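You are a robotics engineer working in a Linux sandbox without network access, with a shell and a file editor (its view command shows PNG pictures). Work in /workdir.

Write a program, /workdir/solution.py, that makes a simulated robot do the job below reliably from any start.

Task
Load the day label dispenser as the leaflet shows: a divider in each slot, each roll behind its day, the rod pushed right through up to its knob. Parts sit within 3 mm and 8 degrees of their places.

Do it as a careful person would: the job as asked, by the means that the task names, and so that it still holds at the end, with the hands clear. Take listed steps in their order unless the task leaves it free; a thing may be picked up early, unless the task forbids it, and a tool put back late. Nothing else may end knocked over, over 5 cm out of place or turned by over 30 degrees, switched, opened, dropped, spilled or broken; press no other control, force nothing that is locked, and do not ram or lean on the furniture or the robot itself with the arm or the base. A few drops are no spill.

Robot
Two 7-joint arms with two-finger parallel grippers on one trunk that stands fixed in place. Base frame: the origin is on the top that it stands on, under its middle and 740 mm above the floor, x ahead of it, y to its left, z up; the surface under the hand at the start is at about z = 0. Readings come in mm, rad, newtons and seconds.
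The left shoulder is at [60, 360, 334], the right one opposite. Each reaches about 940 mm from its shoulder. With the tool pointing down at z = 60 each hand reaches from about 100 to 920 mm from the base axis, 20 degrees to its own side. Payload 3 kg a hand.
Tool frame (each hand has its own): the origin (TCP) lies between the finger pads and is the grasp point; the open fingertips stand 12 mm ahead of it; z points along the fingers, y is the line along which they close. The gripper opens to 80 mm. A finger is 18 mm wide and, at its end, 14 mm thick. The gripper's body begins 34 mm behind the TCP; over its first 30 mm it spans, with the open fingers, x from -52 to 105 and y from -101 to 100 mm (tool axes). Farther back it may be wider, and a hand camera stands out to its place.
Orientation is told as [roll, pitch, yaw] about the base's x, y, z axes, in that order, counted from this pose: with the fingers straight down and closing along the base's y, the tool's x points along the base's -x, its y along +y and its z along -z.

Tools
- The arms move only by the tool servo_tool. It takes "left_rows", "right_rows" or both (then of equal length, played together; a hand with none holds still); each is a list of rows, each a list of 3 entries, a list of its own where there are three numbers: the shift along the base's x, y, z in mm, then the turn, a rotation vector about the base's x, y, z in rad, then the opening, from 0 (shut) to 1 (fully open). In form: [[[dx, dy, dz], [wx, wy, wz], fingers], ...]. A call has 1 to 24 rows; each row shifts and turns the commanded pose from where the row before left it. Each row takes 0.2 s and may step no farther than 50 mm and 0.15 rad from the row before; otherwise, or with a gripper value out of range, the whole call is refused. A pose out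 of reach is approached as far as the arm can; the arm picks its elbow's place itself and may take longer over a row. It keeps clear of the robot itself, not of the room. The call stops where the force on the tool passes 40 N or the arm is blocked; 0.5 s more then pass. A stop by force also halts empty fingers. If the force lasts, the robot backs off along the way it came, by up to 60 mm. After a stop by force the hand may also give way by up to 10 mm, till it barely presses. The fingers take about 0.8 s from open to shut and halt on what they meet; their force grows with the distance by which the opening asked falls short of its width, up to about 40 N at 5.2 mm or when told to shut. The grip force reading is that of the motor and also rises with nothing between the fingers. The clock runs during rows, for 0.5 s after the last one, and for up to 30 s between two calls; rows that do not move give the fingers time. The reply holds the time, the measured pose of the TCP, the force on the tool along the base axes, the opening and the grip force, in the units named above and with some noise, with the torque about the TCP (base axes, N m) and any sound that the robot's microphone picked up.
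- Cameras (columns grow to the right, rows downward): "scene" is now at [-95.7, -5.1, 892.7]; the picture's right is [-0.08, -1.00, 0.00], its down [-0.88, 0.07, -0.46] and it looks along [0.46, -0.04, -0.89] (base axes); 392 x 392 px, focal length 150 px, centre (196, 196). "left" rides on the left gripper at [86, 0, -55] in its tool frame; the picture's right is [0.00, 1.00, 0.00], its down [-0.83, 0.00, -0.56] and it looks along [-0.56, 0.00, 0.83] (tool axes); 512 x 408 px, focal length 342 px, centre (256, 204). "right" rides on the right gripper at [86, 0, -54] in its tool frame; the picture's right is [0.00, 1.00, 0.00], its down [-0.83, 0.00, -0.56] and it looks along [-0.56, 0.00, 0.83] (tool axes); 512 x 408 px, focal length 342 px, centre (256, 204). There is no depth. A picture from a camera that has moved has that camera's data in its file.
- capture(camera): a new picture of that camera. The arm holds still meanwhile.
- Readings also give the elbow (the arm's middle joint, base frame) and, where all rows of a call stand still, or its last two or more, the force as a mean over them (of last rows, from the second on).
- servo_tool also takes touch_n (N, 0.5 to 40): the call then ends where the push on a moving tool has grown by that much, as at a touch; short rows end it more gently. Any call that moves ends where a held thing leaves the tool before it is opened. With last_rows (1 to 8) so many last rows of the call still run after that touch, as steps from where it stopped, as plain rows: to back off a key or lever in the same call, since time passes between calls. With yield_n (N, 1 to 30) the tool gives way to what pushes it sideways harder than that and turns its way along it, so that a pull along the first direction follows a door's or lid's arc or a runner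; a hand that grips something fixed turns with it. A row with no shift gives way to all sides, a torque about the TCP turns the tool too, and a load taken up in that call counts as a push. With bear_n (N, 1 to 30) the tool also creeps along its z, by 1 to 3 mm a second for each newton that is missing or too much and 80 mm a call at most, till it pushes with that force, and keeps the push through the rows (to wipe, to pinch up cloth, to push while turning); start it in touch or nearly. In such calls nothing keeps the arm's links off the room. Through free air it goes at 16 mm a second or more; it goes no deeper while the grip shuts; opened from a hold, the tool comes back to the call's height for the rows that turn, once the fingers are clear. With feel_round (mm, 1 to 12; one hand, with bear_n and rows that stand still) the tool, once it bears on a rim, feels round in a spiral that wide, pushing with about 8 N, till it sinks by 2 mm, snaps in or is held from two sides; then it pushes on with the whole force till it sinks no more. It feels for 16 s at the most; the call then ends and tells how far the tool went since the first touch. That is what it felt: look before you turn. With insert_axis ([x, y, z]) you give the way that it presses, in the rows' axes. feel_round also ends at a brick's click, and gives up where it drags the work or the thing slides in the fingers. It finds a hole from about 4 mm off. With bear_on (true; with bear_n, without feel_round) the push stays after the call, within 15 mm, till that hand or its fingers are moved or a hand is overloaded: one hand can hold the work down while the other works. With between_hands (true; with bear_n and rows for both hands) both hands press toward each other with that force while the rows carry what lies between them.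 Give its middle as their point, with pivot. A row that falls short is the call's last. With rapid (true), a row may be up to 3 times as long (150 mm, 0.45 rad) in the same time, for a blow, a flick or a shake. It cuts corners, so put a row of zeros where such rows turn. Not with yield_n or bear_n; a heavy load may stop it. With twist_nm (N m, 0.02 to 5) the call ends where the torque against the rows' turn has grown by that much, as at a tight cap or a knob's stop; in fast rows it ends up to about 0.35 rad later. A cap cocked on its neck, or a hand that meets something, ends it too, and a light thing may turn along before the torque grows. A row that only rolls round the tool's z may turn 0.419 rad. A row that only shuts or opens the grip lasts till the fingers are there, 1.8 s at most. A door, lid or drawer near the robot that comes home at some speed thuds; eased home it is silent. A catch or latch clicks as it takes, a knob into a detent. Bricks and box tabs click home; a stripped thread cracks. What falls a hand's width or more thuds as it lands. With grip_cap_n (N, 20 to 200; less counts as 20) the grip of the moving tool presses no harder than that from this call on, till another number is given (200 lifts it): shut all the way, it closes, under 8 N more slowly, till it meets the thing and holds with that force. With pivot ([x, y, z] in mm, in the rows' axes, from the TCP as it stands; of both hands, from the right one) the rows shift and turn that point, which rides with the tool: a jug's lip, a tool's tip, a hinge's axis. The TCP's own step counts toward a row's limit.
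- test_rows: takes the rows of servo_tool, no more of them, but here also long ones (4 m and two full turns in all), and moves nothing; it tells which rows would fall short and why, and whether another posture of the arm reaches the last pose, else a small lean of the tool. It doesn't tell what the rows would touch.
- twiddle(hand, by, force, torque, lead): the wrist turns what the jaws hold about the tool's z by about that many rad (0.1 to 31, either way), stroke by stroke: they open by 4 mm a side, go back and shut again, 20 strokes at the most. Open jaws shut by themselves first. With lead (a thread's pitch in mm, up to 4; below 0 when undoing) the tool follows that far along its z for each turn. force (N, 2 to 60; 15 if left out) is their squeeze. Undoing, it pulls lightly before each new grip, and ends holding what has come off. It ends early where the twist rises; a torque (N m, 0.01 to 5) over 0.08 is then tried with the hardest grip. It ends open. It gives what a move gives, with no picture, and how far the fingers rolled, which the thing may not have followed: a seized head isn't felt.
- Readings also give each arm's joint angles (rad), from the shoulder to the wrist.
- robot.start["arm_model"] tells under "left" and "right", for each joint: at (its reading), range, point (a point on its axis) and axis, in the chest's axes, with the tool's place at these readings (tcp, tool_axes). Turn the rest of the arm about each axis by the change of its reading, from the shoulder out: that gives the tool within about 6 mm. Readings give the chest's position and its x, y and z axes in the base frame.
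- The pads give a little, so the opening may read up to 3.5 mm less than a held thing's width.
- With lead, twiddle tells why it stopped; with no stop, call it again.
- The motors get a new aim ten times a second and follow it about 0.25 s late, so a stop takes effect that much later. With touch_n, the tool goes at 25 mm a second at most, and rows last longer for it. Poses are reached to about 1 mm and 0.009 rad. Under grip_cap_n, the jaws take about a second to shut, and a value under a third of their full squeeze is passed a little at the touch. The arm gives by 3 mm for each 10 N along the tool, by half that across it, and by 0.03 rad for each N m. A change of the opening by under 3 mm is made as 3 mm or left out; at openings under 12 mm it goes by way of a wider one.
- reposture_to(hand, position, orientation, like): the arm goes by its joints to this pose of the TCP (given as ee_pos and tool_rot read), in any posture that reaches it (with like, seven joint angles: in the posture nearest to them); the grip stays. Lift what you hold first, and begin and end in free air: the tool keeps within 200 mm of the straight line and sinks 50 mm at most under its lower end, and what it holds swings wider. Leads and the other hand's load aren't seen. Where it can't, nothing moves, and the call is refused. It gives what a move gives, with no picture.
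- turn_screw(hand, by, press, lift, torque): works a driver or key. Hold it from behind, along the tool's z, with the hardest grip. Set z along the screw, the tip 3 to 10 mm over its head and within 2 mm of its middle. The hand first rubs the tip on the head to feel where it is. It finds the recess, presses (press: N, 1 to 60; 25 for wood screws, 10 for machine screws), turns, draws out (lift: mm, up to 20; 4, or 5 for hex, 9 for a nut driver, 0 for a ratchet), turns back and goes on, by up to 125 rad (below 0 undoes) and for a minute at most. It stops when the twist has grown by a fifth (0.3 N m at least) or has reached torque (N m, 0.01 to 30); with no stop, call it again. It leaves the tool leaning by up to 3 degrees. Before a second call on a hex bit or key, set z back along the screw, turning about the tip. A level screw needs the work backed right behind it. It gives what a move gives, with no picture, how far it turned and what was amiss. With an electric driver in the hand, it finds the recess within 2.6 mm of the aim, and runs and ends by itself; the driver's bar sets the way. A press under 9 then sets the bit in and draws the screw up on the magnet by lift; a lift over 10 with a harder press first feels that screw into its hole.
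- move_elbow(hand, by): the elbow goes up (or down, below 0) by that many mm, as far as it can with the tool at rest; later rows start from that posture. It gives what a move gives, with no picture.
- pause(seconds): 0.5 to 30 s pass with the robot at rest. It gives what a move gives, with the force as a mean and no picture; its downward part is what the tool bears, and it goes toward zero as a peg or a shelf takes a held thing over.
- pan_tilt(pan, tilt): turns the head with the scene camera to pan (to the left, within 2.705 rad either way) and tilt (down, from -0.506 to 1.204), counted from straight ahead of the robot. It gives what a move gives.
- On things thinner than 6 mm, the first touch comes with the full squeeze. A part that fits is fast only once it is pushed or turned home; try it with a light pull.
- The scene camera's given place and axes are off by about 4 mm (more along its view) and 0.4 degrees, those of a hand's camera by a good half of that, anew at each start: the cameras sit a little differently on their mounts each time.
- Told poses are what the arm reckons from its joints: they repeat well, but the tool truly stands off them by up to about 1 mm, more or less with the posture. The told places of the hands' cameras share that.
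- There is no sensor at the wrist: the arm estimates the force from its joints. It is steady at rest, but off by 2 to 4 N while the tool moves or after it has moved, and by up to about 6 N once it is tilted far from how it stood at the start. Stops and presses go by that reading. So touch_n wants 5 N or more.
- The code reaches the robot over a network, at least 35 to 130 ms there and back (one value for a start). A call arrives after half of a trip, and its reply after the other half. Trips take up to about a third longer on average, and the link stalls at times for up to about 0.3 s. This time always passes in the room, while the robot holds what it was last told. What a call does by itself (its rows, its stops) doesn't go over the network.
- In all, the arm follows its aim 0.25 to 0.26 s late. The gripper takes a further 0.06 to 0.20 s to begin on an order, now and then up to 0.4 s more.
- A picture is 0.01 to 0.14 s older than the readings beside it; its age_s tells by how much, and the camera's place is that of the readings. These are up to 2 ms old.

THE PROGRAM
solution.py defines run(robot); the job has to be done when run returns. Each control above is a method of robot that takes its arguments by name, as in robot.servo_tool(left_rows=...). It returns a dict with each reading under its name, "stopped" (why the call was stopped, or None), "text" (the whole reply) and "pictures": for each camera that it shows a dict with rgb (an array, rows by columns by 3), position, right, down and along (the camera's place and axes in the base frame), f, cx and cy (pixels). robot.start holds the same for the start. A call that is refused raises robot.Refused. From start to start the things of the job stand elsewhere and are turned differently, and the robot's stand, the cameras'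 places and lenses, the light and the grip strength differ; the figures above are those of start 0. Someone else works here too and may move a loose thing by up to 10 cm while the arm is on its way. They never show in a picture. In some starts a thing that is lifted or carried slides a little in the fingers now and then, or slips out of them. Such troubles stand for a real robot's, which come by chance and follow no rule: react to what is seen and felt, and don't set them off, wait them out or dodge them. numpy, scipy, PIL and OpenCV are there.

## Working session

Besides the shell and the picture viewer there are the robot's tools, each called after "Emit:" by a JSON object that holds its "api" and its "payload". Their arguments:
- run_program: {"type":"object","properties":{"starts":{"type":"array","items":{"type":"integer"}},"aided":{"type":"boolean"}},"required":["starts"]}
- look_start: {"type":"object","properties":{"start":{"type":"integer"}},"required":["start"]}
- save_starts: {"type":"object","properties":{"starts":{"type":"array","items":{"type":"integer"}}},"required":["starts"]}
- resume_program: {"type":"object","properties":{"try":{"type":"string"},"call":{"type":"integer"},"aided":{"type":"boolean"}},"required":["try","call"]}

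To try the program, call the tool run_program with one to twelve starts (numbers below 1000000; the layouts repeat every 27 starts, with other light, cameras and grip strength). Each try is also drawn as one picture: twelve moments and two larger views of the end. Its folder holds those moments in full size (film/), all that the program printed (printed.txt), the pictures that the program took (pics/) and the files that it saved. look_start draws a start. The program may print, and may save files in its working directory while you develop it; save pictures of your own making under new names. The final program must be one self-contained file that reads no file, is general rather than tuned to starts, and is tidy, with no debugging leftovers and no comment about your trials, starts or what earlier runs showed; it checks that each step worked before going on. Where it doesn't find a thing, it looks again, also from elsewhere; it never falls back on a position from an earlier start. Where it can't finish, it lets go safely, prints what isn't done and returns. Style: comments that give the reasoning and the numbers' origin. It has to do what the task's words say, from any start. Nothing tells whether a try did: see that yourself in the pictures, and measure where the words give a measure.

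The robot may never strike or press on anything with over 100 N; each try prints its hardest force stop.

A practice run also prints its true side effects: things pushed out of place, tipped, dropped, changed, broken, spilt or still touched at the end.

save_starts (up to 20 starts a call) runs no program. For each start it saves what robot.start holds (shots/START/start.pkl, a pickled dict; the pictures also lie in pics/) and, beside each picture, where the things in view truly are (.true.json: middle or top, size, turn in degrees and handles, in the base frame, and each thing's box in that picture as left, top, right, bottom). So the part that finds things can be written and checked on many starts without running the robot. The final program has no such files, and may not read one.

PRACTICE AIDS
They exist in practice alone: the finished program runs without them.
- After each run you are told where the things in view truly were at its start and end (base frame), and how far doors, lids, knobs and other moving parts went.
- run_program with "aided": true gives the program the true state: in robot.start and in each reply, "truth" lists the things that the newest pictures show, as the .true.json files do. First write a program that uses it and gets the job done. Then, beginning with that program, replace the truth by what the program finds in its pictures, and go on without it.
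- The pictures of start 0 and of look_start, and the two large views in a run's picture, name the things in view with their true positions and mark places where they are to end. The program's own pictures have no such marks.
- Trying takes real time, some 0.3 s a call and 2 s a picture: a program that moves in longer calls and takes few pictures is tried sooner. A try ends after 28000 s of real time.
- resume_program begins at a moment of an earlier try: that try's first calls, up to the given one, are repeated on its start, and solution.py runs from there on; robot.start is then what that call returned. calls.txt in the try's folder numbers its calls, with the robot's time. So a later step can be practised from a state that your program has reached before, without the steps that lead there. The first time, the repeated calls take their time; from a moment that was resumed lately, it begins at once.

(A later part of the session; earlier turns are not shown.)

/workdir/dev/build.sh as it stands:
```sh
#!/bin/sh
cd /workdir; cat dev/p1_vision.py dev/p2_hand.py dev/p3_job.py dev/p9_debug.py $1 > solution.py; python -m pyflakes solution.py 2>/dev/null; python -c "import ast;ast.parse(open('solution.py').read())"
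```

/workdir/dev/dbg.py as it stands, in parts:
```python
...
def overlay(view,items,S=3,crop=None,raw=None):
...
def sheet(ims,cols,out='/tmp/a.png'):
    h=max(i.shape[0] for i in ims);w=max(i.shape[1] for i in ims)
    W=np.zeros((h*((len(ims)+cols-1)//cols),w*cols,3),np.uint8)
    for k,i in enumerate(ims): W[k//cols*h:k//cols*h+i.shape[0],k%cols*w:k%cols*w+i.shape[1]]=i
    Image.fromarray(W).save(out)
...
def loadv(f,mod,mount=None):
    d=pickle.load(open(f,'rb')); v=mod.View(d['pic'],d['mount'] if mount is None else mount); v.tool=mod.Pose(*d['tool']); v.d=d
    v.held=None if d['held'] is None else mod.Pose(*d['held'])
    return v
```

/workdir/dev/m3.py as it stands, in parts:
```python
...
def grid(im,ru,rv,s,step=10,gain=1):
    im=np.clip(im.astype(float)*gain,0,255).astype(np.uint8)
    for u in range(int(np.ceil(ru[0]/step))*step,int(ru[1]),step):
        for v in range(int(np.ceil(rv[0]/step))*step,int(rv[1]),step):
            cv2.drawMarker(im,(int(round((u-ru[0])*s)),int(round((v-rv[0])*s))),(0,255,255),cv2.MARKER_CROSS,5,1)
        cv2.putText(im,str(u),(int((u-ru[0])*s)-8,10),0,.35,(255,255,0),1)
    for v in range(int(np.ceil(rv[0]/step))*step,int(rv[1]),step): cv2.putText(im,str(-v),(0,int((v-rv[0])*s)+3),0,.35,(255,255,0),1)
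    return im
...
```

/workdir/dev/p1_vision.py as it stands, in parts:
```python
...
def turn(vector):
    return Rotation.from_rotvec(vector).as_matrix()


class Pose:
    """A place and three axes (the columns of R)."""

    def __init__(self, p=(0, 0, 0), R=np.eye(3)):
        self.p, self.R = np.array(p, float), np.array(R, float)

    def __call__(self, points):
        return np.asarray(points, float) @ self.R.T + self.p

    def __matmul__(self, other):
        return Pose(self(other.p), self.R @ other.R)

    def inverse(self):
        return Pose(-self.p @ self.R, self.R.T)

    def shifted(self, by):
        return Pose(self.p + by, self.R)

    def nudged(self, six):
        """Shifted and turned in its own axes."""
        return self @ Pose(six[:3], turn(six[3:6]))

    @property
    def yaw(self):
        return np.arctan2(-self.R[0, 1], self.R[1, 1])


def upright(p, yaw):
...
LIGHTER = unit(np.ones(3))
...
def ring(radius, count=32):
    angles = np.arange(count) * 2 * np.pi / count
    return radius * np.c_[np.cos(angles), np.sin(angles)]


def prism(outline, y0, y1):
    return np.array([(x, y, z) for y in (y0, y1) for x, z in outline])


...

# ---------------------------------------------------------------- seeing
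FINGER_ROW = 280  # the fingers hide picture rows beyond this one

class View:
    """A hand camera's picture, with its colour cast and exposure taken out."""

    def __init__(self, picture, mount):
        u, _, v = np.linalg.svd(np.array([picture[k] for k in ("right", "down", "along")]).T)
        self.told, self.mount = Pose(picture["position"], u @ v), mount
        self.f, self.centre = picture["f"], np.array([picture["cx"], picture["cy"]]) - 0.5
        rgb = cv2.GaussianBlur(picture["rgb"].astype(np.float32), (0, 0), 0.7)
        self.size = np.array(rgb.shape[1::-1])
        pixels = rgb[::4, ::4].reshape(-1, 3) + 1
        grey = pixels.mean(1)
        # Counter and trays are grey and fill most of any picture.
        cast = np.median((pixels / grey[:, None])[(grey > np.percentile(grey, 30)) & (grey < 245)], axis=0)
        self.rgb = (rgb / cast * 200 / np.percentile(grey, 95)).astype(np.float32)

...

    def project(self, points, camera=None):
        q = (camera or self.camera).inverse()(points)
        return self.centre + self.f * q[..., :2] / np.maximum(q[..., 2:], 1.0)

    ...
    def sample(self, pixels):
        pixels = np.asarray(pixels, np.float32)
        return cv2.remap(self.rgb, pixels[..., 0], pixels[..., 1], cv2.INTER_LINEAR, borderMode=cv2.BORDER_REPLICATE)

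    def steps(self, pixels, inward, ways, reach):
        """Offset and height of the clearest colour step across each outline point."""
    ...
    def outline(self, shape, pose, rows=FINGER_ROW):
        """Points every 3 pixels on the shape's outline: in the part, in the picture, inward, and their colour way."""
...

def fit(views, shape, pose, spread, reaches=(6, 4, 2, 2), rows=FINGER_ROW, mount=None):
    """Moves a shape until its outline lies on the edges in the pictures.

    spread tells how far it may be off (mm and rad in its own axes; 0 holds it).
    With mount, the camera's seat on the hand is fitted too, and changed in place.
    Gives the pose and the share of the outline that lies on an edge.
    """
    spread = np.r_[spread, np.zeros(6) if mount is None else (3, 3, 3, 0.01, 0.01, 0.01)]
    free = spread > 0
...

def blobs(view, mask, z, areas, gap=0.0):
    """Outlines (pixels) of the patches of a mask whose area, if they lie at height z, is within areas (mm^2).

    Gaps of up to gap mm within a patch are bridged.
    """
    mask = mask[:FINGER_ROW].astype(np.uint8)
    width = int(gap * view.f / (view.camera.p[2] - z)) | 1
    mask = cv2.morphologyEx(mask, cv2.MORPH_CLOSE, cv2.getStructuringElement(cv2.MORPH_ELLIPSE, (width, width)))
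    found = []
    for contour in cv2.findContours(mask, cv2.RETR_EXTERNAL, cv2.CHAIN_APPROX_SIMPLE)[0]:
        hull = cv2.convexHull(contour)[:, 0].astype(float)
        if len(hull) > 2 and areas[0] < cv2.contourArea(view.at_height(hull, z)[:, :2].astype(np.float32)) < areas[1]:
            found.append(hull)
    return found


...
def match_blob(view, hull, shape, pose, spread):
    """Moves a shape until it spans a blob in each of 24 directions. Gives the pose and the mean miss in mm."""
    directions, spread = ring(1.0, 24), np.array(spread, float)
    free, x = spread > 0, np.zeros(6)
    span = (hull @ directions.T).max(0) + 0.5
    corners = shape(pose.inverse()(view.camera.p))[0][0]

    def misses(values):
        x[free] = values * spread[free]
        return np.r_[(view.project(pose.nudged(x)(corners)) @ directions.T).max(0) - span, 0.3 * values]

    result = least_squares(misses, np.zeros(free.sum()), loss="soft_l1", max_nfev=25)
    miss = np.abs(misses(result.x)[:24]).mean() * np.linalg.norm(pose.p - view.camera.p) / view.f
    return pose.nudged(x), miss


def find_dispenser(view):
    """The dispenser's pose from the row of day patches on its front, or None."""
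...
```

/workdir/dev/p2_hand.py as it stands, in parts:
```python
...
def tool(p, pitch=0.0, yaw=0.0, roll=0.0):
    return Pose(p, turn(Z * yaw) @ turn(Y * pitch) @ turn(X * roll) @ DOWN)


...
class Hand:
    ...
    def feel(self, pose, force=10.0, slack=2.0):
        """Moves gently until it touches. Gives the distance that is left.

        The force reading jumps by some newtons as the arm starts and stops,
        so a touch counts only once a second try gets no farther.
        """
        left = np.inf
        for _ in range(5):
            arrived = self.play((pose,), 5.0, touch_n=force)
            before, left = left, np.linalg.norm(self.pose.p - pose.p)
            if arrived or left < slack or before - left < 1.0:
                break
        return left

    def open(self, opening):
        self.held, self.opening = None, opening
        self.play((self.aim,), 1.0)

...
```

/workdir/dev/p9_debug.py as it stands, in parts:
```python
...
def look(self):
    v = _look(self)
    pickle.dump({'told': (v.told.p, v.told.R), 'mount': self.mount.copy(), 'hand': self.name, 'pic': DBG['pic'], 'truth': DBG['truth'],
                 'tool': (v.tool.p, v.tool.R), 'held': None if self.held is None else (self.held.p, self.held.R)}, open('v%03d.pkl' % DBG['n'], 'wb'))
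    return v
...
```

View /tmp/a.png

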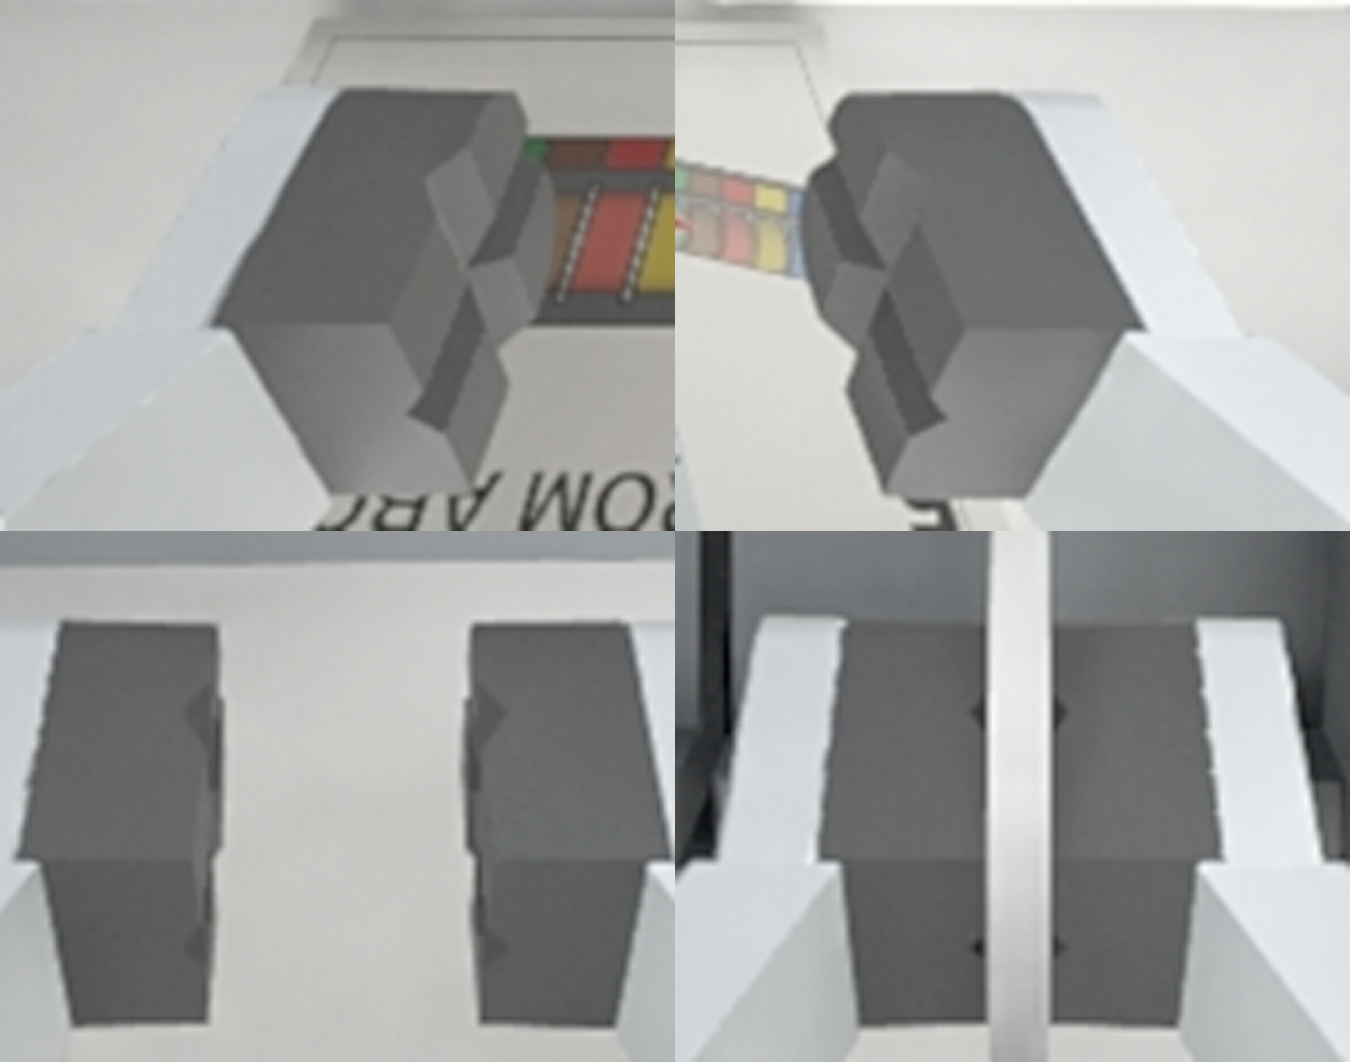

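```bash
cd /workdir/dev; python - <<'E'
import re
s=open('p1_vision.py').read()
old=s[s.index('def fit('):s.index('def blobs(')]
new='''def fit(views, shape, pose, spread, reaches=(6, 4, 2, 2), rows=FINGER_ROW):
    """Moves a shape until its outline lies on the edges in the pictures.

    spread tells how far it may be off (mm and rad in its own axes; 0 holds it),
    reaches how many pixels away edges are sought in each round.
    Gives the pose and the share of the outline that lies on an edge.
    """
    spread = np.array(spread, float)
    free, x, share = spread > 0, np.zeros(6), 0.0

    def misses(values, seen):
        x[free] = values * spread[free]
        now = pose.nudged(x)
        return np.concatenate([((view.project(now(points)) - pixels) * inward).sum(1)
                               for view, points, pixels, inward in seen] + [0.5 * values])

    for reach in reaches:
        seen, total = [], 0
        for view in views:
            points, pixels, inward, ways = view.outline(shape, pose.nudged(x), rows)
            total += len(points)
            if len(points):
                offset, height = view.steps(pixels, inward, ways, reach)
                clear = height > 4  # twice the grain of a noisy camera
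                seen.append((view, points[clear], (pixels + offset[:, None] * inward)[clear], inward[clear]))
        if sum(len(points) for _, points, _, _ in seen) < 15:
            return pose, 0.0
        result = least_squares(misses, x[free] / spread[free], args=(seen,), loss="soft_l1", f_scale=0.5, max_nfev=12)
        share = np.sum(np.abs(misses(result.x, seen)[:-free.sum()]) < 1.0) / total
    return pose.nudged(x), share


'''
s=s.replace(old,new)
s=s.replace('''        self.told, self.mount = Pose(picture["position"], u @ v), mount
''','''        self.told = Pose(picture["position"], u @ v)
        self.camera = self.told @ mount
''')
s=s.replace('''    @property
    def camera(self):
        return self.told.nudged(self.mount)

''','')
s=s.replace('''    def project(self, points, camera=None):
        q = (camera or self.camera).inverse()(points)''','''    def project(self, points):
        q = self.camera.inverse()(points)''')
s=s.replace("def __init__(self, picture, mount):","def __init__(self, picture, mount=Pose()):")
open('p1_vision.py','w').write(s)
E
cat > t8.py <<'E'
import pickle,numpy as np,cv2,glob,sys
import p1_vision as V
from p1_vision import *
from dbg import sheet,overlay
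DOWN=np.diag([-1.,1,-1])
def pads(T=10,T2=8.7,zr=-8,zt=12,r=4,xh=9):
    prof=[(s*xh,zr) for s in (-1,1)]+[(s*(xh-r+r*np.cos(a)),zt-r+r*np.sin(a)) for s in (-1,1) for a in np.linspace(0,np.pi/2,4)]
    out=[]
    for s in (-1,1):
        out.append(np.array([(x,s*(40+(t if not(x<0 and t) else T2)),z) for x,z in prof for t in (0,T)]))
    return out
def load():
    L=[]
    for d in sorted(glob.glob('../shots/*'),key=lambda s:int(s.split('/')[-1])):
        st=pickle.load(open(d+'/start.pkl','rb'))
        for h in ('left','right'):
            v=View(st['pictures'][h]); T=Pose(st[h+'_ee_pos'],Rotation.from_euler('xyz',st[h+'_tool_rot']).as_matrix()@DOWN)
            v.lens=T.inverse()@v.told; v.name=d.split('/')[-1]+h[0]; L.append(v)
    return L
def cal(v,P):
    C=[v.lens.inverse()(p) for p in P]; shape=lambda eye:[(c,-LIGHTER) for c in C]
    pose,share=fit([v],shape,v.told,(3,3,5,0,0,0.005),(14,10,6,3,2,2),rows=np.inf)
    m=pose.inverse()@v.told
    return m,share,shape,pose
if __name__=='__main__':
    L=load(); M=[]; ims=[]
    for v in L:
        m,share,shape,pose=cal(v,pads())
        M.append(np.r_[m.p,Rotation.from_matrix(m.R).as_rotvec()[2]*1000,share,v.lens.p,v.f])
        if len(ims)<12:
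            im=overlay(v,[(shape,pose,np.inf)],3)[::-1,::-1]; ims.append(np.concatenate([im[840:,:480],im[840:,-480:]],1)[::2,::2] if 0 else np.concatenate([im[860:,60:440],im[860:,-440:-60]],1))
    M=np.array(M); np.set_printoptions(suppress=True,precision=2,linewidth=200)
    print(M[:24]); print(M.mean(0),M.std(0)); sheet(ims[:8],2)
E
python t8.py
```

```text
[[ -0.05   0.29  -1.14  -3.77   0.41  84.9   -1.12 -52.9  341.9 ]
 [ -1.37   0.68  -0.2   -3.29   0.41  85.7   -0.28 -55.4  341.9 ]
 [  0.59   3.22  -0.17  -2.56   0.39  85.3   -0.91 -52.47 341.9 ]
 [  0.29  -0.99   0.97  -3.13   0.4   85.5   -0.84 -55.8  341.9 ]
 [  0.52   0.27  -3.28 -28.51   0.45  86.2   -1.2  -52.6  341.9 ]
 [ -1.43   0.27  -3.48 -29.51   0.39  86.2   -0.4  -55.4  341.9 ]
 [  1.03  -2.27  -1.29 -32.5    0.42  84.6   -0.3  -53.1  341.9 ]
 [  1.74  -1.5   -4.33   0.46   0.4   85.5   -0.2  -55.2  341.9 ]
 [  1.52   0.92  -0.81   2.01   0.37  84.8   -0.1  -52.8  341.9 ]
 [  1.46  -1.61  -1.58   5.29   0.43  85.1   -0.13 -55.4  341.9 ]
 [ -0.86   0.29  -8.29  -1.82   0.37  84.8    0.5  -53.   341.9 ]
 [ -2.73   2.55   2.   -27.39   0.39  85.19   0.34 -55.37 341.9 ]
 [ -0.27   4.11   0.7  -12.75   0.26  85.8   -1.03 -52.3  341.9 ]
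 [  0.32  -1.33  -3.33   6.81   0.39  85.7   -0.7  -55.2  341.9 ]
 [ -4.66   0.04   1.54 -28.97   0.43  85.05   1.3  -52.01 341.9 ]
 [  1.84   0.24  -1.1    0.19   0.4   85.5    0.4  -55.6  341.9 ]
 [  0.26   1.74  -1.49  -4.06   0.42  85.3    1.   -52.7  341.9 ]
 [ -1.77  -1.29  -2.13  -1.22   0.4   85.4    0.57 -55.6  341.9 ]
 [  2.41   0.09   0.86  25.51   0.47  85.91  -1.03 -52.83 341.9 ]
 [ -0.99  -0.84  -0.1   -0.82   0.41  85.7   -0.4  -55.4  341.9 ]
 [  0.31   1.41  -2.51  -3.16   0.39  85.7   -1.3  -52.57 341.9 ]
 [  1.45   1.02   0.59  -0.6    0.41  85.7   -0.3  -55.4  341.9 ]
 [ -0.17   1.2    0.68   1.89   0.41  85.3    0.7  -52.8  341.9 ]
 [ -0.08   0.17  -3.86  27.52   0.44  85.41   0.67 -55.33 341.9 ]]
[ -0.17   0.29  -1.2   -3.74   0.4   85.58  -0.12 -54.06 341.9 ] [ 1.47  1.55  2.46 13.62  0.04  0.64  0.65  1.37  0.  ]
```

View /tmp/a.png

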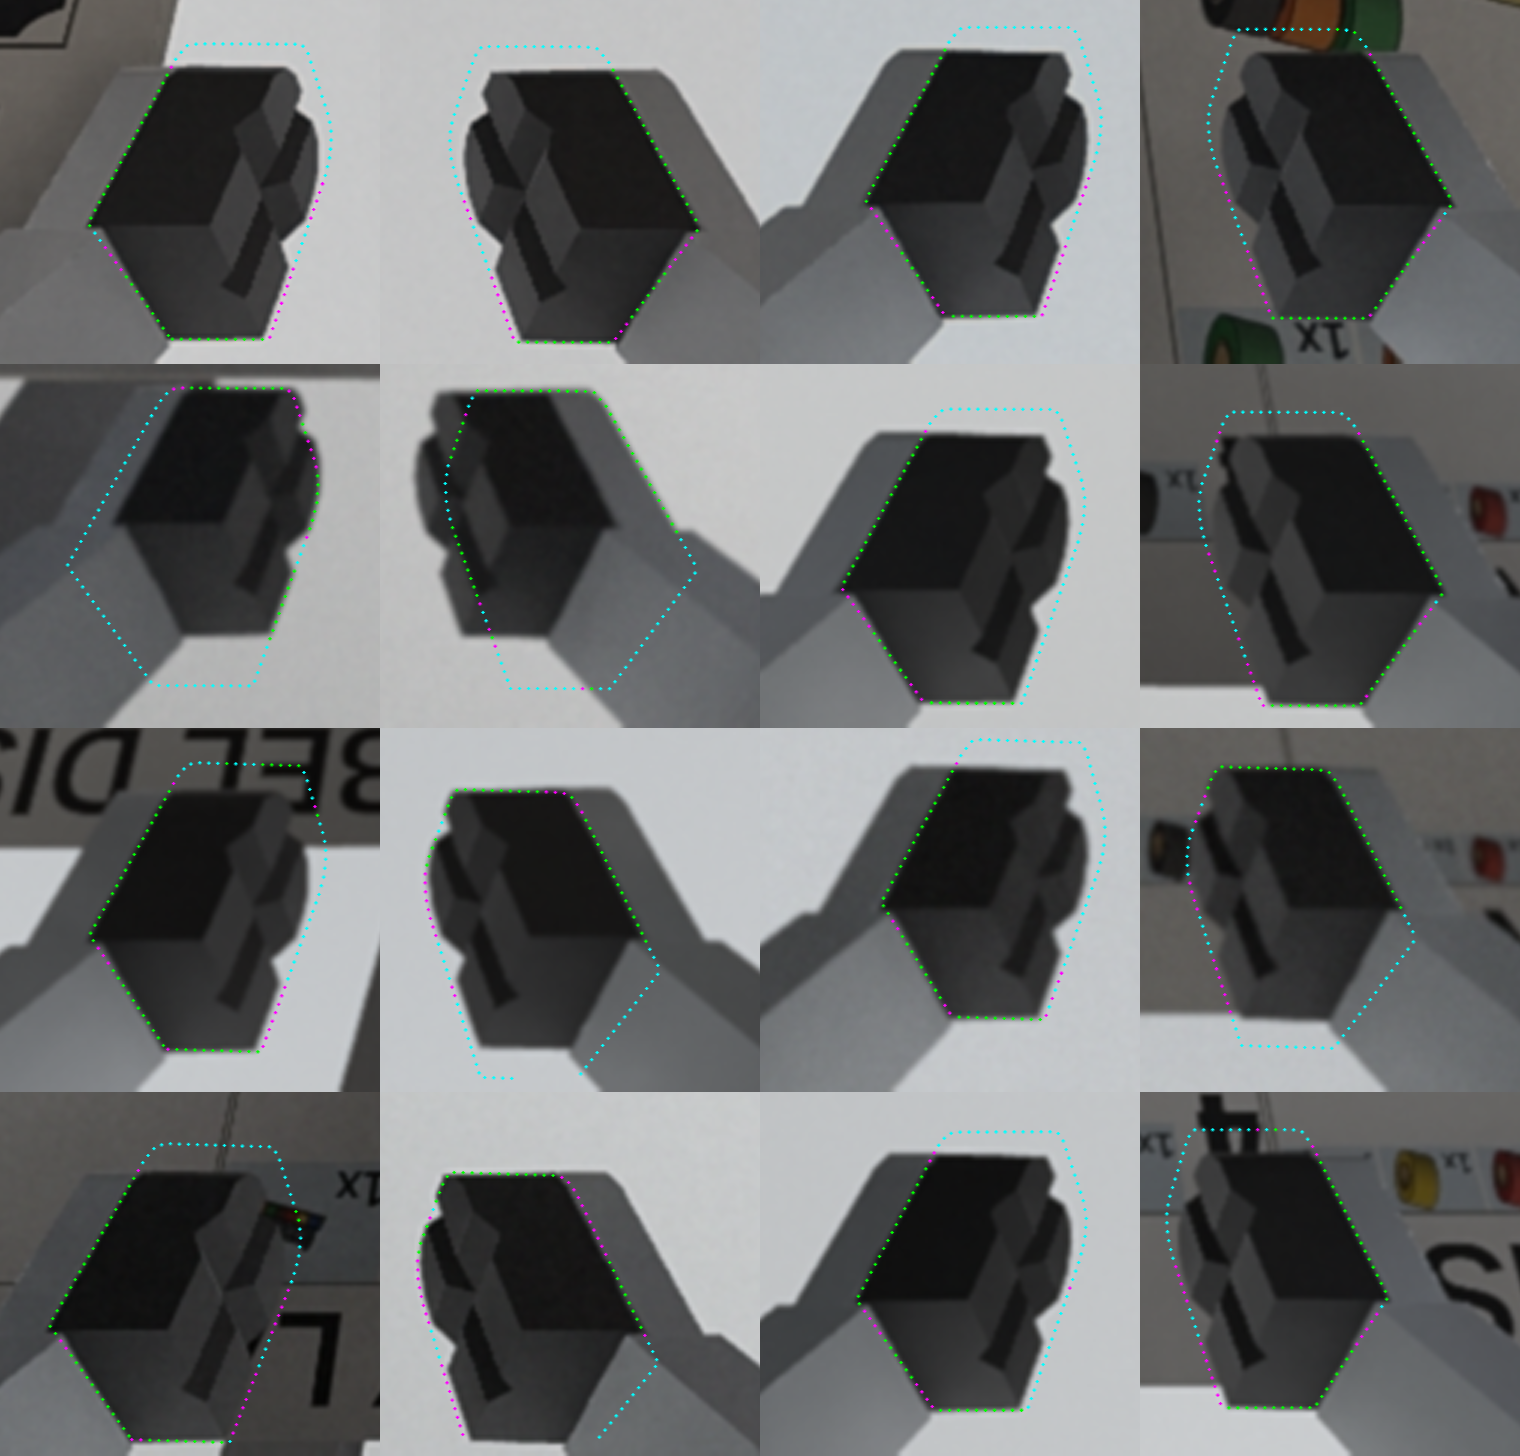

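```bash
cd /workdir/dev; cat > t9.py <<'E'
from t8 import *
def pads(g):
    t0,T,T2,zr,zt,r,xh,xl=g
    out=[]
    for s in (-1,1):
        prof=[(xh,zr),(-xl,zr)]+[(q*(xh-r+r*np.cos(a)),zt-r+r*np.sin(a)) for q in (-1,1) for a in np.linspace(0,np.pi/2,7)]
        out.append(np.array([(x,s*(40+(t if not(x<0 and t==T) else T2)),z) for x,z in prof for t in (t0,T)]))
    return out
L=load(); g=np.array([0.7,10,8.7,-8,12,8.5,9,9])
np.set_printoptions(suppress=True,precision=2,linewidth=200)
from scipy.spatial import ConvexHull
def dist(px,uv):
    eq=ConvexHull(px).equations; return (uv@eq[:,:2].T+eq[:,2]).max(1)
for it in range(3):
    obs=[];M=[]
    for v in L:
        m,share,shape,pose=cal(v,pads(g)); M.append(np.r_[m.p,Rotation.from_matrix(m.R).as_rotvec()[2]*1000,share])
        P,uv,n,w=v.outline(shape,pose,np.inf); o,h=v.steps(uv,n,w,3); ok=h>4
        obs.append((v,pose,(uv+o[:,None]*n)[ok],share))
    M=np.array(M); good=M[:,4]>np.percentile(M[:,4],25); print(M.mean(0),M.std(0),M[good].mean(0),M[good].std(0))
    bias=M[good,:3].mean(0)
    def res(g):
        out=[]
        for (v,pose,uv,sh),ok in zip(obs,good):
            if not ok: continue
            ps=pose@Pose(bias)
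            out.append(np.minimum(*[dist(v.project(ps(v.lens.inverse()(p))),uv) for p in pads(g)]))
        return np.r_[np.concatenate(out),(g[6]-9)*30,(g[4]-12)*10]
    r=least_squares(res,g,loss='cauchy',f_scale=0.5,max_nfev=8,diff_step=1e-3); g=r.x; print(g,r.cost)
print(M[:30])
ims=[]
for v in L[2:10]:
    m,share,shape,pose=cal(v,pads(g)); im=overlay(v,[(shape,pose,np.inf)],3)[::-1,::-1]; ims.append(np.concatenate([im[860:,60:440],im[860:,-440:-60]],1))
sheet(ims,2)
E
time python t9.py
```

```text
[ 0.1   0.89 -2.08  0.48  0.64] [ 1.5   1.79  2.99 11.45  0.12] [ 0.17  0.36 -2.28  0.07  0.69] [1.43 1.61 2.85 2.79 0.03]
[ 0.4   9.3   8.51 -6.26 12.24  8.09  9.69  9.04] 1019.4567002755239
[ 0.19  0.33 -0.78  1.29  0.77] [1.34 1.92 3.07 6.9  0.1 ] [ 0.26 -0.06 -1.08 -0.08  0.81] [1.31 1.74 3.03 2.37 0.02]
[ 0.37  8.55  8.43 -5.58 12.44  7.87  9.81  9.06] 1170.5691896226424
[0.16 0.38 0.46 0.02 0.78] [1.38 1.86 3.09 3.59 0.09] [0.21 0.19 0.13 0.11 0.81] [1.41 1.82 3.   2.43 0.03]
[ 0.24  9.19  8.71 -5.18 11.78  4.77  8.89  9.65] 937.2150893061989
[[ -0.1   -0.3    2.13  -4.65   0.76]
 [ -1.31   0.01   3.1   -2.75   0.78]
 [ -0.53   4.19  -1.26 -12.37   0.38]
 [  0.35  -1.55   4.37  -2.29   0.77]
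 [  2.51   0.38  -1.09   3.35   0.83]
 [  0.41   0.28  -1.14   0.56   0.84]
 [  2.94  -2.15   0.85  -3.01   0.78]
 [  1.74  -2.1   -0.9   -0.05   0.8 ]
 [  1.49   0.28   2.45   1.11   0.74]
 [  1.43  -2.27   1.77   4.92   0.78]
 [ -0.79   1.2   -7.66  -1.74   0.8 ]
 [ -1.21   2.43   4.39  -1.23   0.77]
 [  2.84   4.51  -3.89   1.29   0.87]
 [  0.34  -1.93   0.08   6.3    0.83]
 [ -2.63  -0.02   3.68   3.18   0.74]
 [  1.87  -0.36   2.31   0.88   0.8 ]
 [  0.28   2.63  -0.96  -4.28   0.74]
 [ -1.67  -1.88   1.33  -0.67   0.87]
 [  0.58   0.12   3.07  -3.6    0.76]
 [ -0.95  -1.39   3.31   0.65   0.73]
 [  0.3    2.37  -2.07  -3.04   0.85]
 [  1.41   0.33   3.92  -1.3    0.81]
 [ -0.17   0.55   3.96   1.9    0.8 ]
 [ -1.87   0.19  -1.62  -2.03   0.76]
 [ -0.86   0.99   2.04   0.71   0.77]
 [ -2.37  -1.05   3.56  -2.85   0.8 ]
 [  1.68   0.86  -2.31   1.82   0.84]
 [ -0.7   -1.56   0.62   2.9    0.81]
 [  1.36   2.59  -5.34  12.08   0.61]
 [  1.77   0.64  -2.68   4.75   0.84]]
real	0m6.926s
user	0m8.328s
sys	0m0.183s
```

View /tmp/a.png

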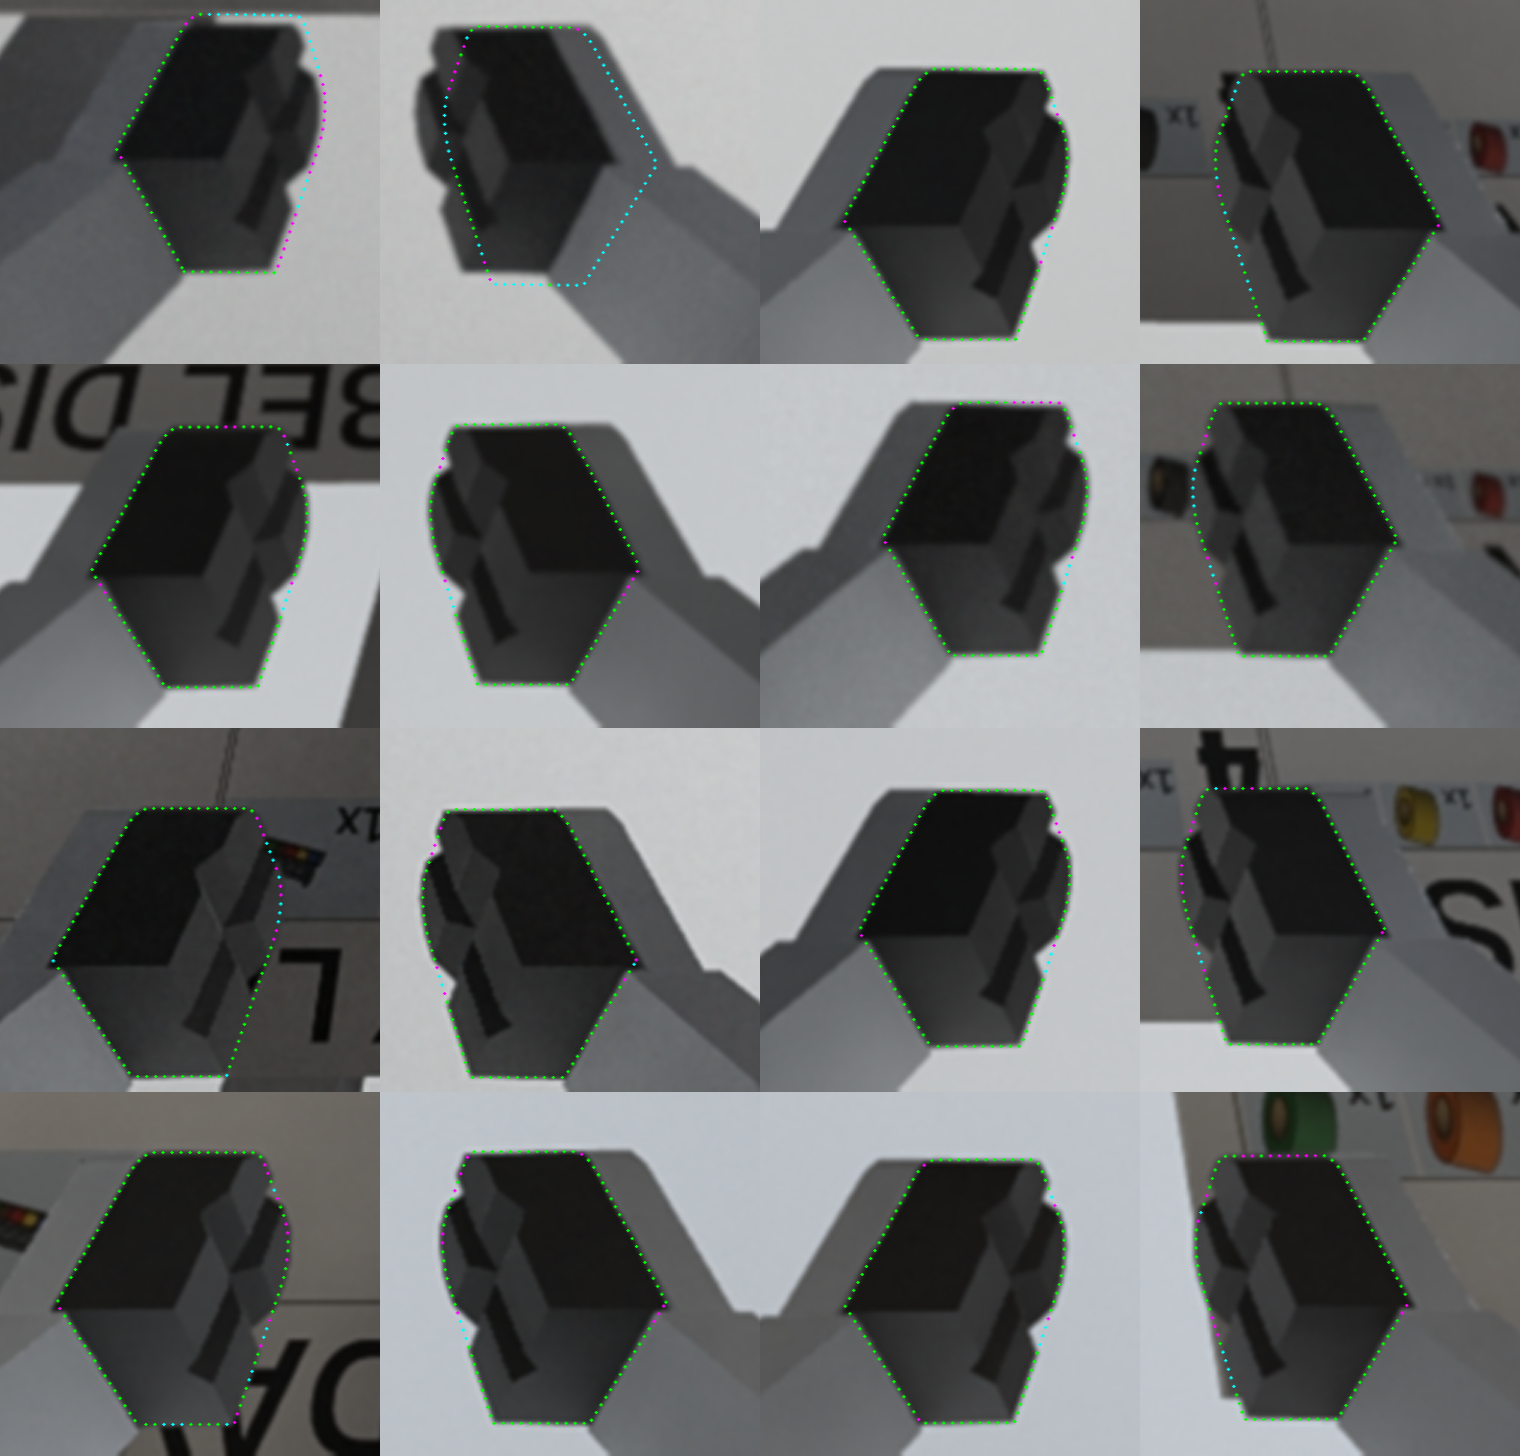

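```bash
cd /workdir/dev; python - <<'E'
s=open('p1_vision.py').read()
new='''def grid(*spans):
    """All combinations of values; each span is (largest value either way, step)."""
    axes = [np.arange(-reach, reach + 1e-9, step) for reach, step in spans]
    return np.stack(np.meshgrid(*axes), -1).reshape(-1, len(spans))


def search(view, shape, pose, shifts, rows=FINGER_ROW):
    """The pose, moved by that one of the shifts (in its own axes) at which the shape's outline shows best."""
    points, _, inward, ways = view.outline(shape, pose, rows)
    if not len(points):
        return pose
    pixels = view.project(pose(points + shifts[:, None]))
    rise = ((view.sample(pixels + 2 * inward) - view.sample(pixels - 2 * inward)) * ways).sum(2)
    # The root keeps a short, bright stretch from outweighing a long, faint one.
    return pose @ Pose(shifts[np.sqrt(np.maximum(rise, 0)).mean(1).argmax()])


def fit('''
s=s.replace('def fit(',new,1)
open('p1_vision.py','w').write(s)
s=open('t8.py').read()
s=s.replace("pose,share=fit([v],shape,v.told,(3,3,5,0,0,0.005),(14,10,6,3,2,2),rows=np.inf)",
"pose=search(v,shape,v.told,grid((6,.75),(6,.75),(12,1.5)),np.inf); pose,share=fit([v],shape,pose,(3,3,5,0,0,0.005),(3,2,2),rows=np.inf)")
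open('t8.py','w').write(s)
s=open('t9.py').read()
s=s.replace("g=np.array([0.7,10,8.7,-8,12,8.5,9,9])","g=np.array([0.3,9.5,8.7,-6,12,6,9,9])").replace("range(3)","range(5)").replace(",25)",",10)").replace("(g[6]-9)*30,(g[4]-12)*10","(g[6]-9)*100,(g[4]-12)*1").replace("max_nfev=8","max_nfev=25")
s=s.replace("r=least_squares(res,g,loss='cauchy',f_scale=0.5,","r=least_squares(res,g,loss='soft_l1',f_scale=0.2,")
open('t9.py','w').write(s)
E
time python t9.py
```

```text
[ 0.15  0.26 -0.57 -0.1   0.79] [1.42 1.88 3.32 2.51 0.04] [ 0.01  0.02 -0.14 -0.15  0.8 ] [1.4  1.8  3.21 2.57 0.03]
[ 0.41  9.24  8.87 -5.74 11.72  5.92  9.37  9.4 ] 522.1973633942796
[ 0.16  0.24 -0.44 -0.02  0.88] [1.42 1.88 3.33 2.46 0.03] [ 0.16  0.08 -0.4  -0.05  0.88] [1.37 1.76 3.42 2.41 0.02]
[ 0.35  9.3   8.87 -5.33 11.78  5.16  9.08  9.65] 847.1450840453784
[ 0.16  0.18 -0.04 -0.05  0.88] [1.42 1.88 3.33 2.46 0.03] [ 0.18  0.07 -0.15 -0.14  0.89] [1.38 1.76 3.26 2.45 0.02]
[ 0.33  9.3   8.84 -5.2  11.87  5.04  9.02  9.66] 901.7764172660253
[ 0.16  0.14  0.11 -0.05  0.88] [1.42 1.88 3.33 2.47 0.03] [ 0.18  0.02  0.   -0.15  0.89] [1.38 1.76 3.26 2.46 0.02]
[ 0.33  9.3   8.84 -5.2  11.87  5.04  9.03  9.66] 902.3540887515485
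[ 0.15  0.14  0.11 -0.06  0.88] [1.42 1.88 3.33 2.47 0.03] [ 0.16  0.06  0.08 -0.06  0.89] [1.39 1.82 3.4  2.51 0.02]
[ 0.37  9.32  8.88 -5.21 11.9   5.15  9.08  9.65] 865.5465850328679
[[-0.11 -0.55  1.83 -4.41  0.89]
 [-1.32 -0.22  2.79 -2.66  0.9 ]
 [ 2.14  2.32 -5.9  -1.54  0.89]
 [ 0.37 -1.8   4.05 -2.34  0.88]
 [ 2.52  0.14 -1.39  3.34  0.88]
 [ 0.4   0.04 -1.49  0.2   0.85]
 [ 2.96 -2.42  0.51 -3.13  0.86]
 [ 1.77 -2.35 -1.24  0.05  0.89]
 [ 1.49  0.04  2.13  1.17  0.85]
 [ 1.45 -2.53  1.45  4.74  0.83]
 [-0.79  0.97 -8.04 -1.68  0.88]
 [-1.2   2.22  4.08 -1.35  0.84]
 [ 2.73  4.42 -4.21 -1.37  0.77]
 [ 0.35 -2.2  -0.26  6.34  0.91]
 [-2.64 -0.23  3.41  3.19  0.85]
 [ 1.87 -0.6   1.97  0.24  0.88]
 [ 0.28  2.4  -1.29 -4.1   0.85]
 [-1.68 -2.14  1.   -0.74  0.91]
 [ 0.56 -0.13  2.77 -3.69  0.9 ]
 [-0.96 -1.65  2.97  0.21  0.84]
 [ 0.31  2.15 -2.41 -2.75  0.92]
 [ 1.44  0.13  3.61 -0.96  0.9 ]
 [-0.16  0.31  3.68  1.91  0.89]
 [-1.87 -0.03 -1.95 -1.86  0.8 ]
 [-0.86  0.75  1.74  0.72  0.84]
 [-2.39 -1.3   3.24 -2.81  0.88]
 [ 1.69  0.63 -2.64  1.74  0.87]
 [-0.7  -1.81  0.28  2.81  0.91]
 [ 0.71  2.67 -6.17  1.44  0.88]
 [ 1.78  0.39 -3.04  4.51  0.91]]
real	0m31.475s
user	0m33.694s
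sys	0m3.422s
```

```bash
cd /workdir/dev; python - <<'E'
s=open('p1_vision.py').read()
new='''# A finger's dark pad, with its rounded tip, in the tool's frame when the gripper is fully open.
PAD = [(-9.3, -5.2), (9.3, -5.2)] + [(x + 4.2 * np.sign(x + 1e-6), z + 7) for x, z in ring(5.0, 24)[:13]]
PADS = [prism(PAD, s * 40.4, s * 49.1) for s in (-1, 1)]


# ---------------------------------------------------------------- seeing'''
s=s.replace('''
# ---------------------------------------------------------------- seeing''',new,1)
new='''def find_mount(view, lens):
    """How the camera sits against its told place, from where the open fingers show; None if they don't.

    lens is the told camera in the tool's frame. The camera's tilt can't be told from
    a shift here, but at 0.003 rad it is worth 0.3 mm at the distances that matter.
    """
    def shape(eye):
        return [(lens.inverse()(pad), -LIGHTER) for pad in PADS]

    pose = search(view, shape, view.told, grid((7.5, 0.75), (7.5, 0.75), (13.5, 1.5)), np.inf)
    pose, share = fit([view], shape, pose, (3, 3, 5, 0, 0, 0.005), (3, 2, 2), np.inf)
    return pose.inverse() @ view.told if share > 0.6 else None


def blobs('''
s=s.replace('def blobs(',new,1)
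open('p1_vision.py','w').write(s)
s=open('dbg.py').read()
s=s.replace("d['mount'] if mount is None else mount","mod.Pose(*d['mount']) if mount is None else mount")
open('dbg.py','w').write(s)
s=open('p9_debug.py').read()
s=s.replace("self.mount.copy()","(self.mount.p, self.mount.R)")
open('p9_debug.py','w').write(s)
E
cat > t10.py <<'E'
from t8 import *
from dbg import loadv
import time
np.set_printoptions(suppress=True,precision=2,linewidth=200)
L=load(); t=time.time()
M=[find_mount(v,v.lens) for v in L]; print((time.time()-t)/len(L), sum(m is None for m in M))
A=np.array([np.r_[m.p,Rotation.from_matrix(m.R).as_rotvec()[2]*1000] for m in M]); print(A.mean(0),A.std(0)); print(A[:8])
lens=L[3].lens
for n in (5,7,9,11,13,15,17):
    v=loadv('../runs/011_start1/v%03d.pkl'%n,V,Pose()); m=find_mount(v,lens); print(n,m.p,Rotation.from_matrix(m.R).as_rotvec()[2]*1000)
m=M[3]
for n in (5,7,9,11,13,15,26,29,36,48,51,58,92,95,102,118,121,128):
    v=loadv('../runs/011_start1/v%03d.pkl'%n,V,m); D=find_dispenser(v)
    t=[t for t in v.d['truth'] if t['name']=='day label dispenser'][0]
    print(n,D((-8.9,0,0)),'%.2f'%np.degrees(D.yaw),t['centre'],t['yaw']+90,end=' ')
    if v.held is not None:
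        h=v.tool@tool((0,0,12),0.55).inverse() if 0 else v.tool@(Pose((0,0,12),turn(Y*.55)@DOWN)).inverse()
        p,sh=fit([v],divider_shape,h,(2,2,0,0,0,0.02),(8,5,3,2,2),np.inf); c=h.inverse()@p; print(c.p,'%.2f %.2f'%(np.degrees(c.yaw),sh),end='')
        p,sh=fit([v],divider_shape,h,(2,2,5,0,0,0.02),(8,5,3,2,2),np.inf); c=h.inverse()@p; print(c.p,'%.2f %.2f'%(np.degrees(c.yaw),sh),end='')
    print()
E
python t10.py
```

```text
0.12123132521106351 0
[ 0.15  0.01  0.1  -0.13] [1.42 1.89 3.33 2.45]
[[-0.11 -0.7   1.79 -4.17]
 [-1.33 -0.37  2.74 -2.72]
 [ 2.14  2.24 -5.84 -1.42]
 [ 0.37 -1.93  4.05 -2.48]
 [ 2.52  0.03 -1.37  3.36]
 [ 0.39 -0.07 -1.47 -0.2 ]
 [ 2.96 -2.58  0.49 -3.27]
 [ 1.79 -2.49 -1.27  0.19]]
5 [ 0.42 -1.9   4.08] -1.97417527094308
7 [ 0.39 -1.91  4.03] -1.7720422115864012
9 [ 0.35 -1.93  4.03] -2.4177951528952843
11 [ 0.33 -1.94  4.03] -3.1758775729976563
13 [ 0.41 -1.93  4.04] -1.9162985385390305
15 [ 0.35 -1.92  4.01] -2.8273523291223617
17 [ 0.4  -1.93  4.02] -1.7104100694314865
5 [329.89 -82.83   0.55] -9.35 [333.0, -83.0, 33.0] -9.0 
7 [330.53 -83.54   0.09] -9.38 [333.0, -83.0, 33.0] -9.0 
9 [331.33 -82.62   0.42] -9.30 [333.0, -83.0, 33.0] -9.0 
11 [331.29 -83.25  -0.74] -9.34 [333.0, -83.0, 33.0] -9.0 
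13 [330.82 -83.25  -0.07] -9.40 [333.0, -83.0, 33.0] -9.0 
15 [331.81 -82.22   0.06] -9.33 [333.0, -83.0, 33.0] -9.0 
26 [331.17 -82.8   -0.02] -9.39 [333.0, -83.0, 33.0] -9.0 [-0.58 -0.13  0.  ] -0.21 0.98[-1.07 -0.17  6.49] -0.25 0.98
29 [331.46 -82.81   0.02] -9.36 [333.0, -83.0, 33.0] -9.0 [-0.63 -0.12  0.  ] -0.18 0.98[-1.09 -0.16  6.33] -0.19 0.98
36 [331.3  -82.7    0.15] -9.35 [333.0, -83.0, 33.0] -9.0 
48 [331.17 -82.88  -0.06] -9.35 [333.0, -83.0, 33.0] -9.0 [ 1.37 -0.12  0.  ] -0.20 0.98[ 0.86 -0.16  6.56] -0.21 0.98
51 [331.25 -82.8   -0.04] -9.37 [333.0, -83.0, 33.0] -9.0 [ 1.49 -0.12  0.  ] -0.19 0.98[ 1.   -0.16  7.01] -0.21 0.98
58 [331.64 -82.65   0.2 ] -9.36 [333.0, -83.0, 33.0] -9.0 
92 [331.36 -82.75  -0.55] -9.34 [333.0, -83.0, 33.0] -9.0 [ 0.02 -0.11  0.  ] -0.10 0.98[-0.27 -0.13  5.44] -0.09 0.98
95 [331.53 -82.81  -0.4 ] -9.35 [333.0, -83.0, 33.0] -9.0 [ 0.12 -0.1   0.  ] -0.07 0.98[-0.19 -0.12  5.36] -0.07 0.98
102 [331.44 -82.54  -0.04] -9.36 [333.0, -83.0, 33.0] -9.0 
118 [331.38 -82.65  -0.39] -9.37 [333.0, -83.0, 33.0] -9.0 [ 0.17 -0.11  0.  ] -0.12 0.98[-0.2  -0.14  5.49] -0.12 0.98
121 [331.72 -82.92  -0.35] -9.37 [333.0, -83.0, 33.0] -9.0 [ 0.3  -0.11 -0.  ] -0.09 0.98[-0.04 -0.14  5.74] -0.11 0.98
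128 [331.32 -82.59  -0.21] -9.34 [333.0, -83.0, 33.0] -9.0 
```

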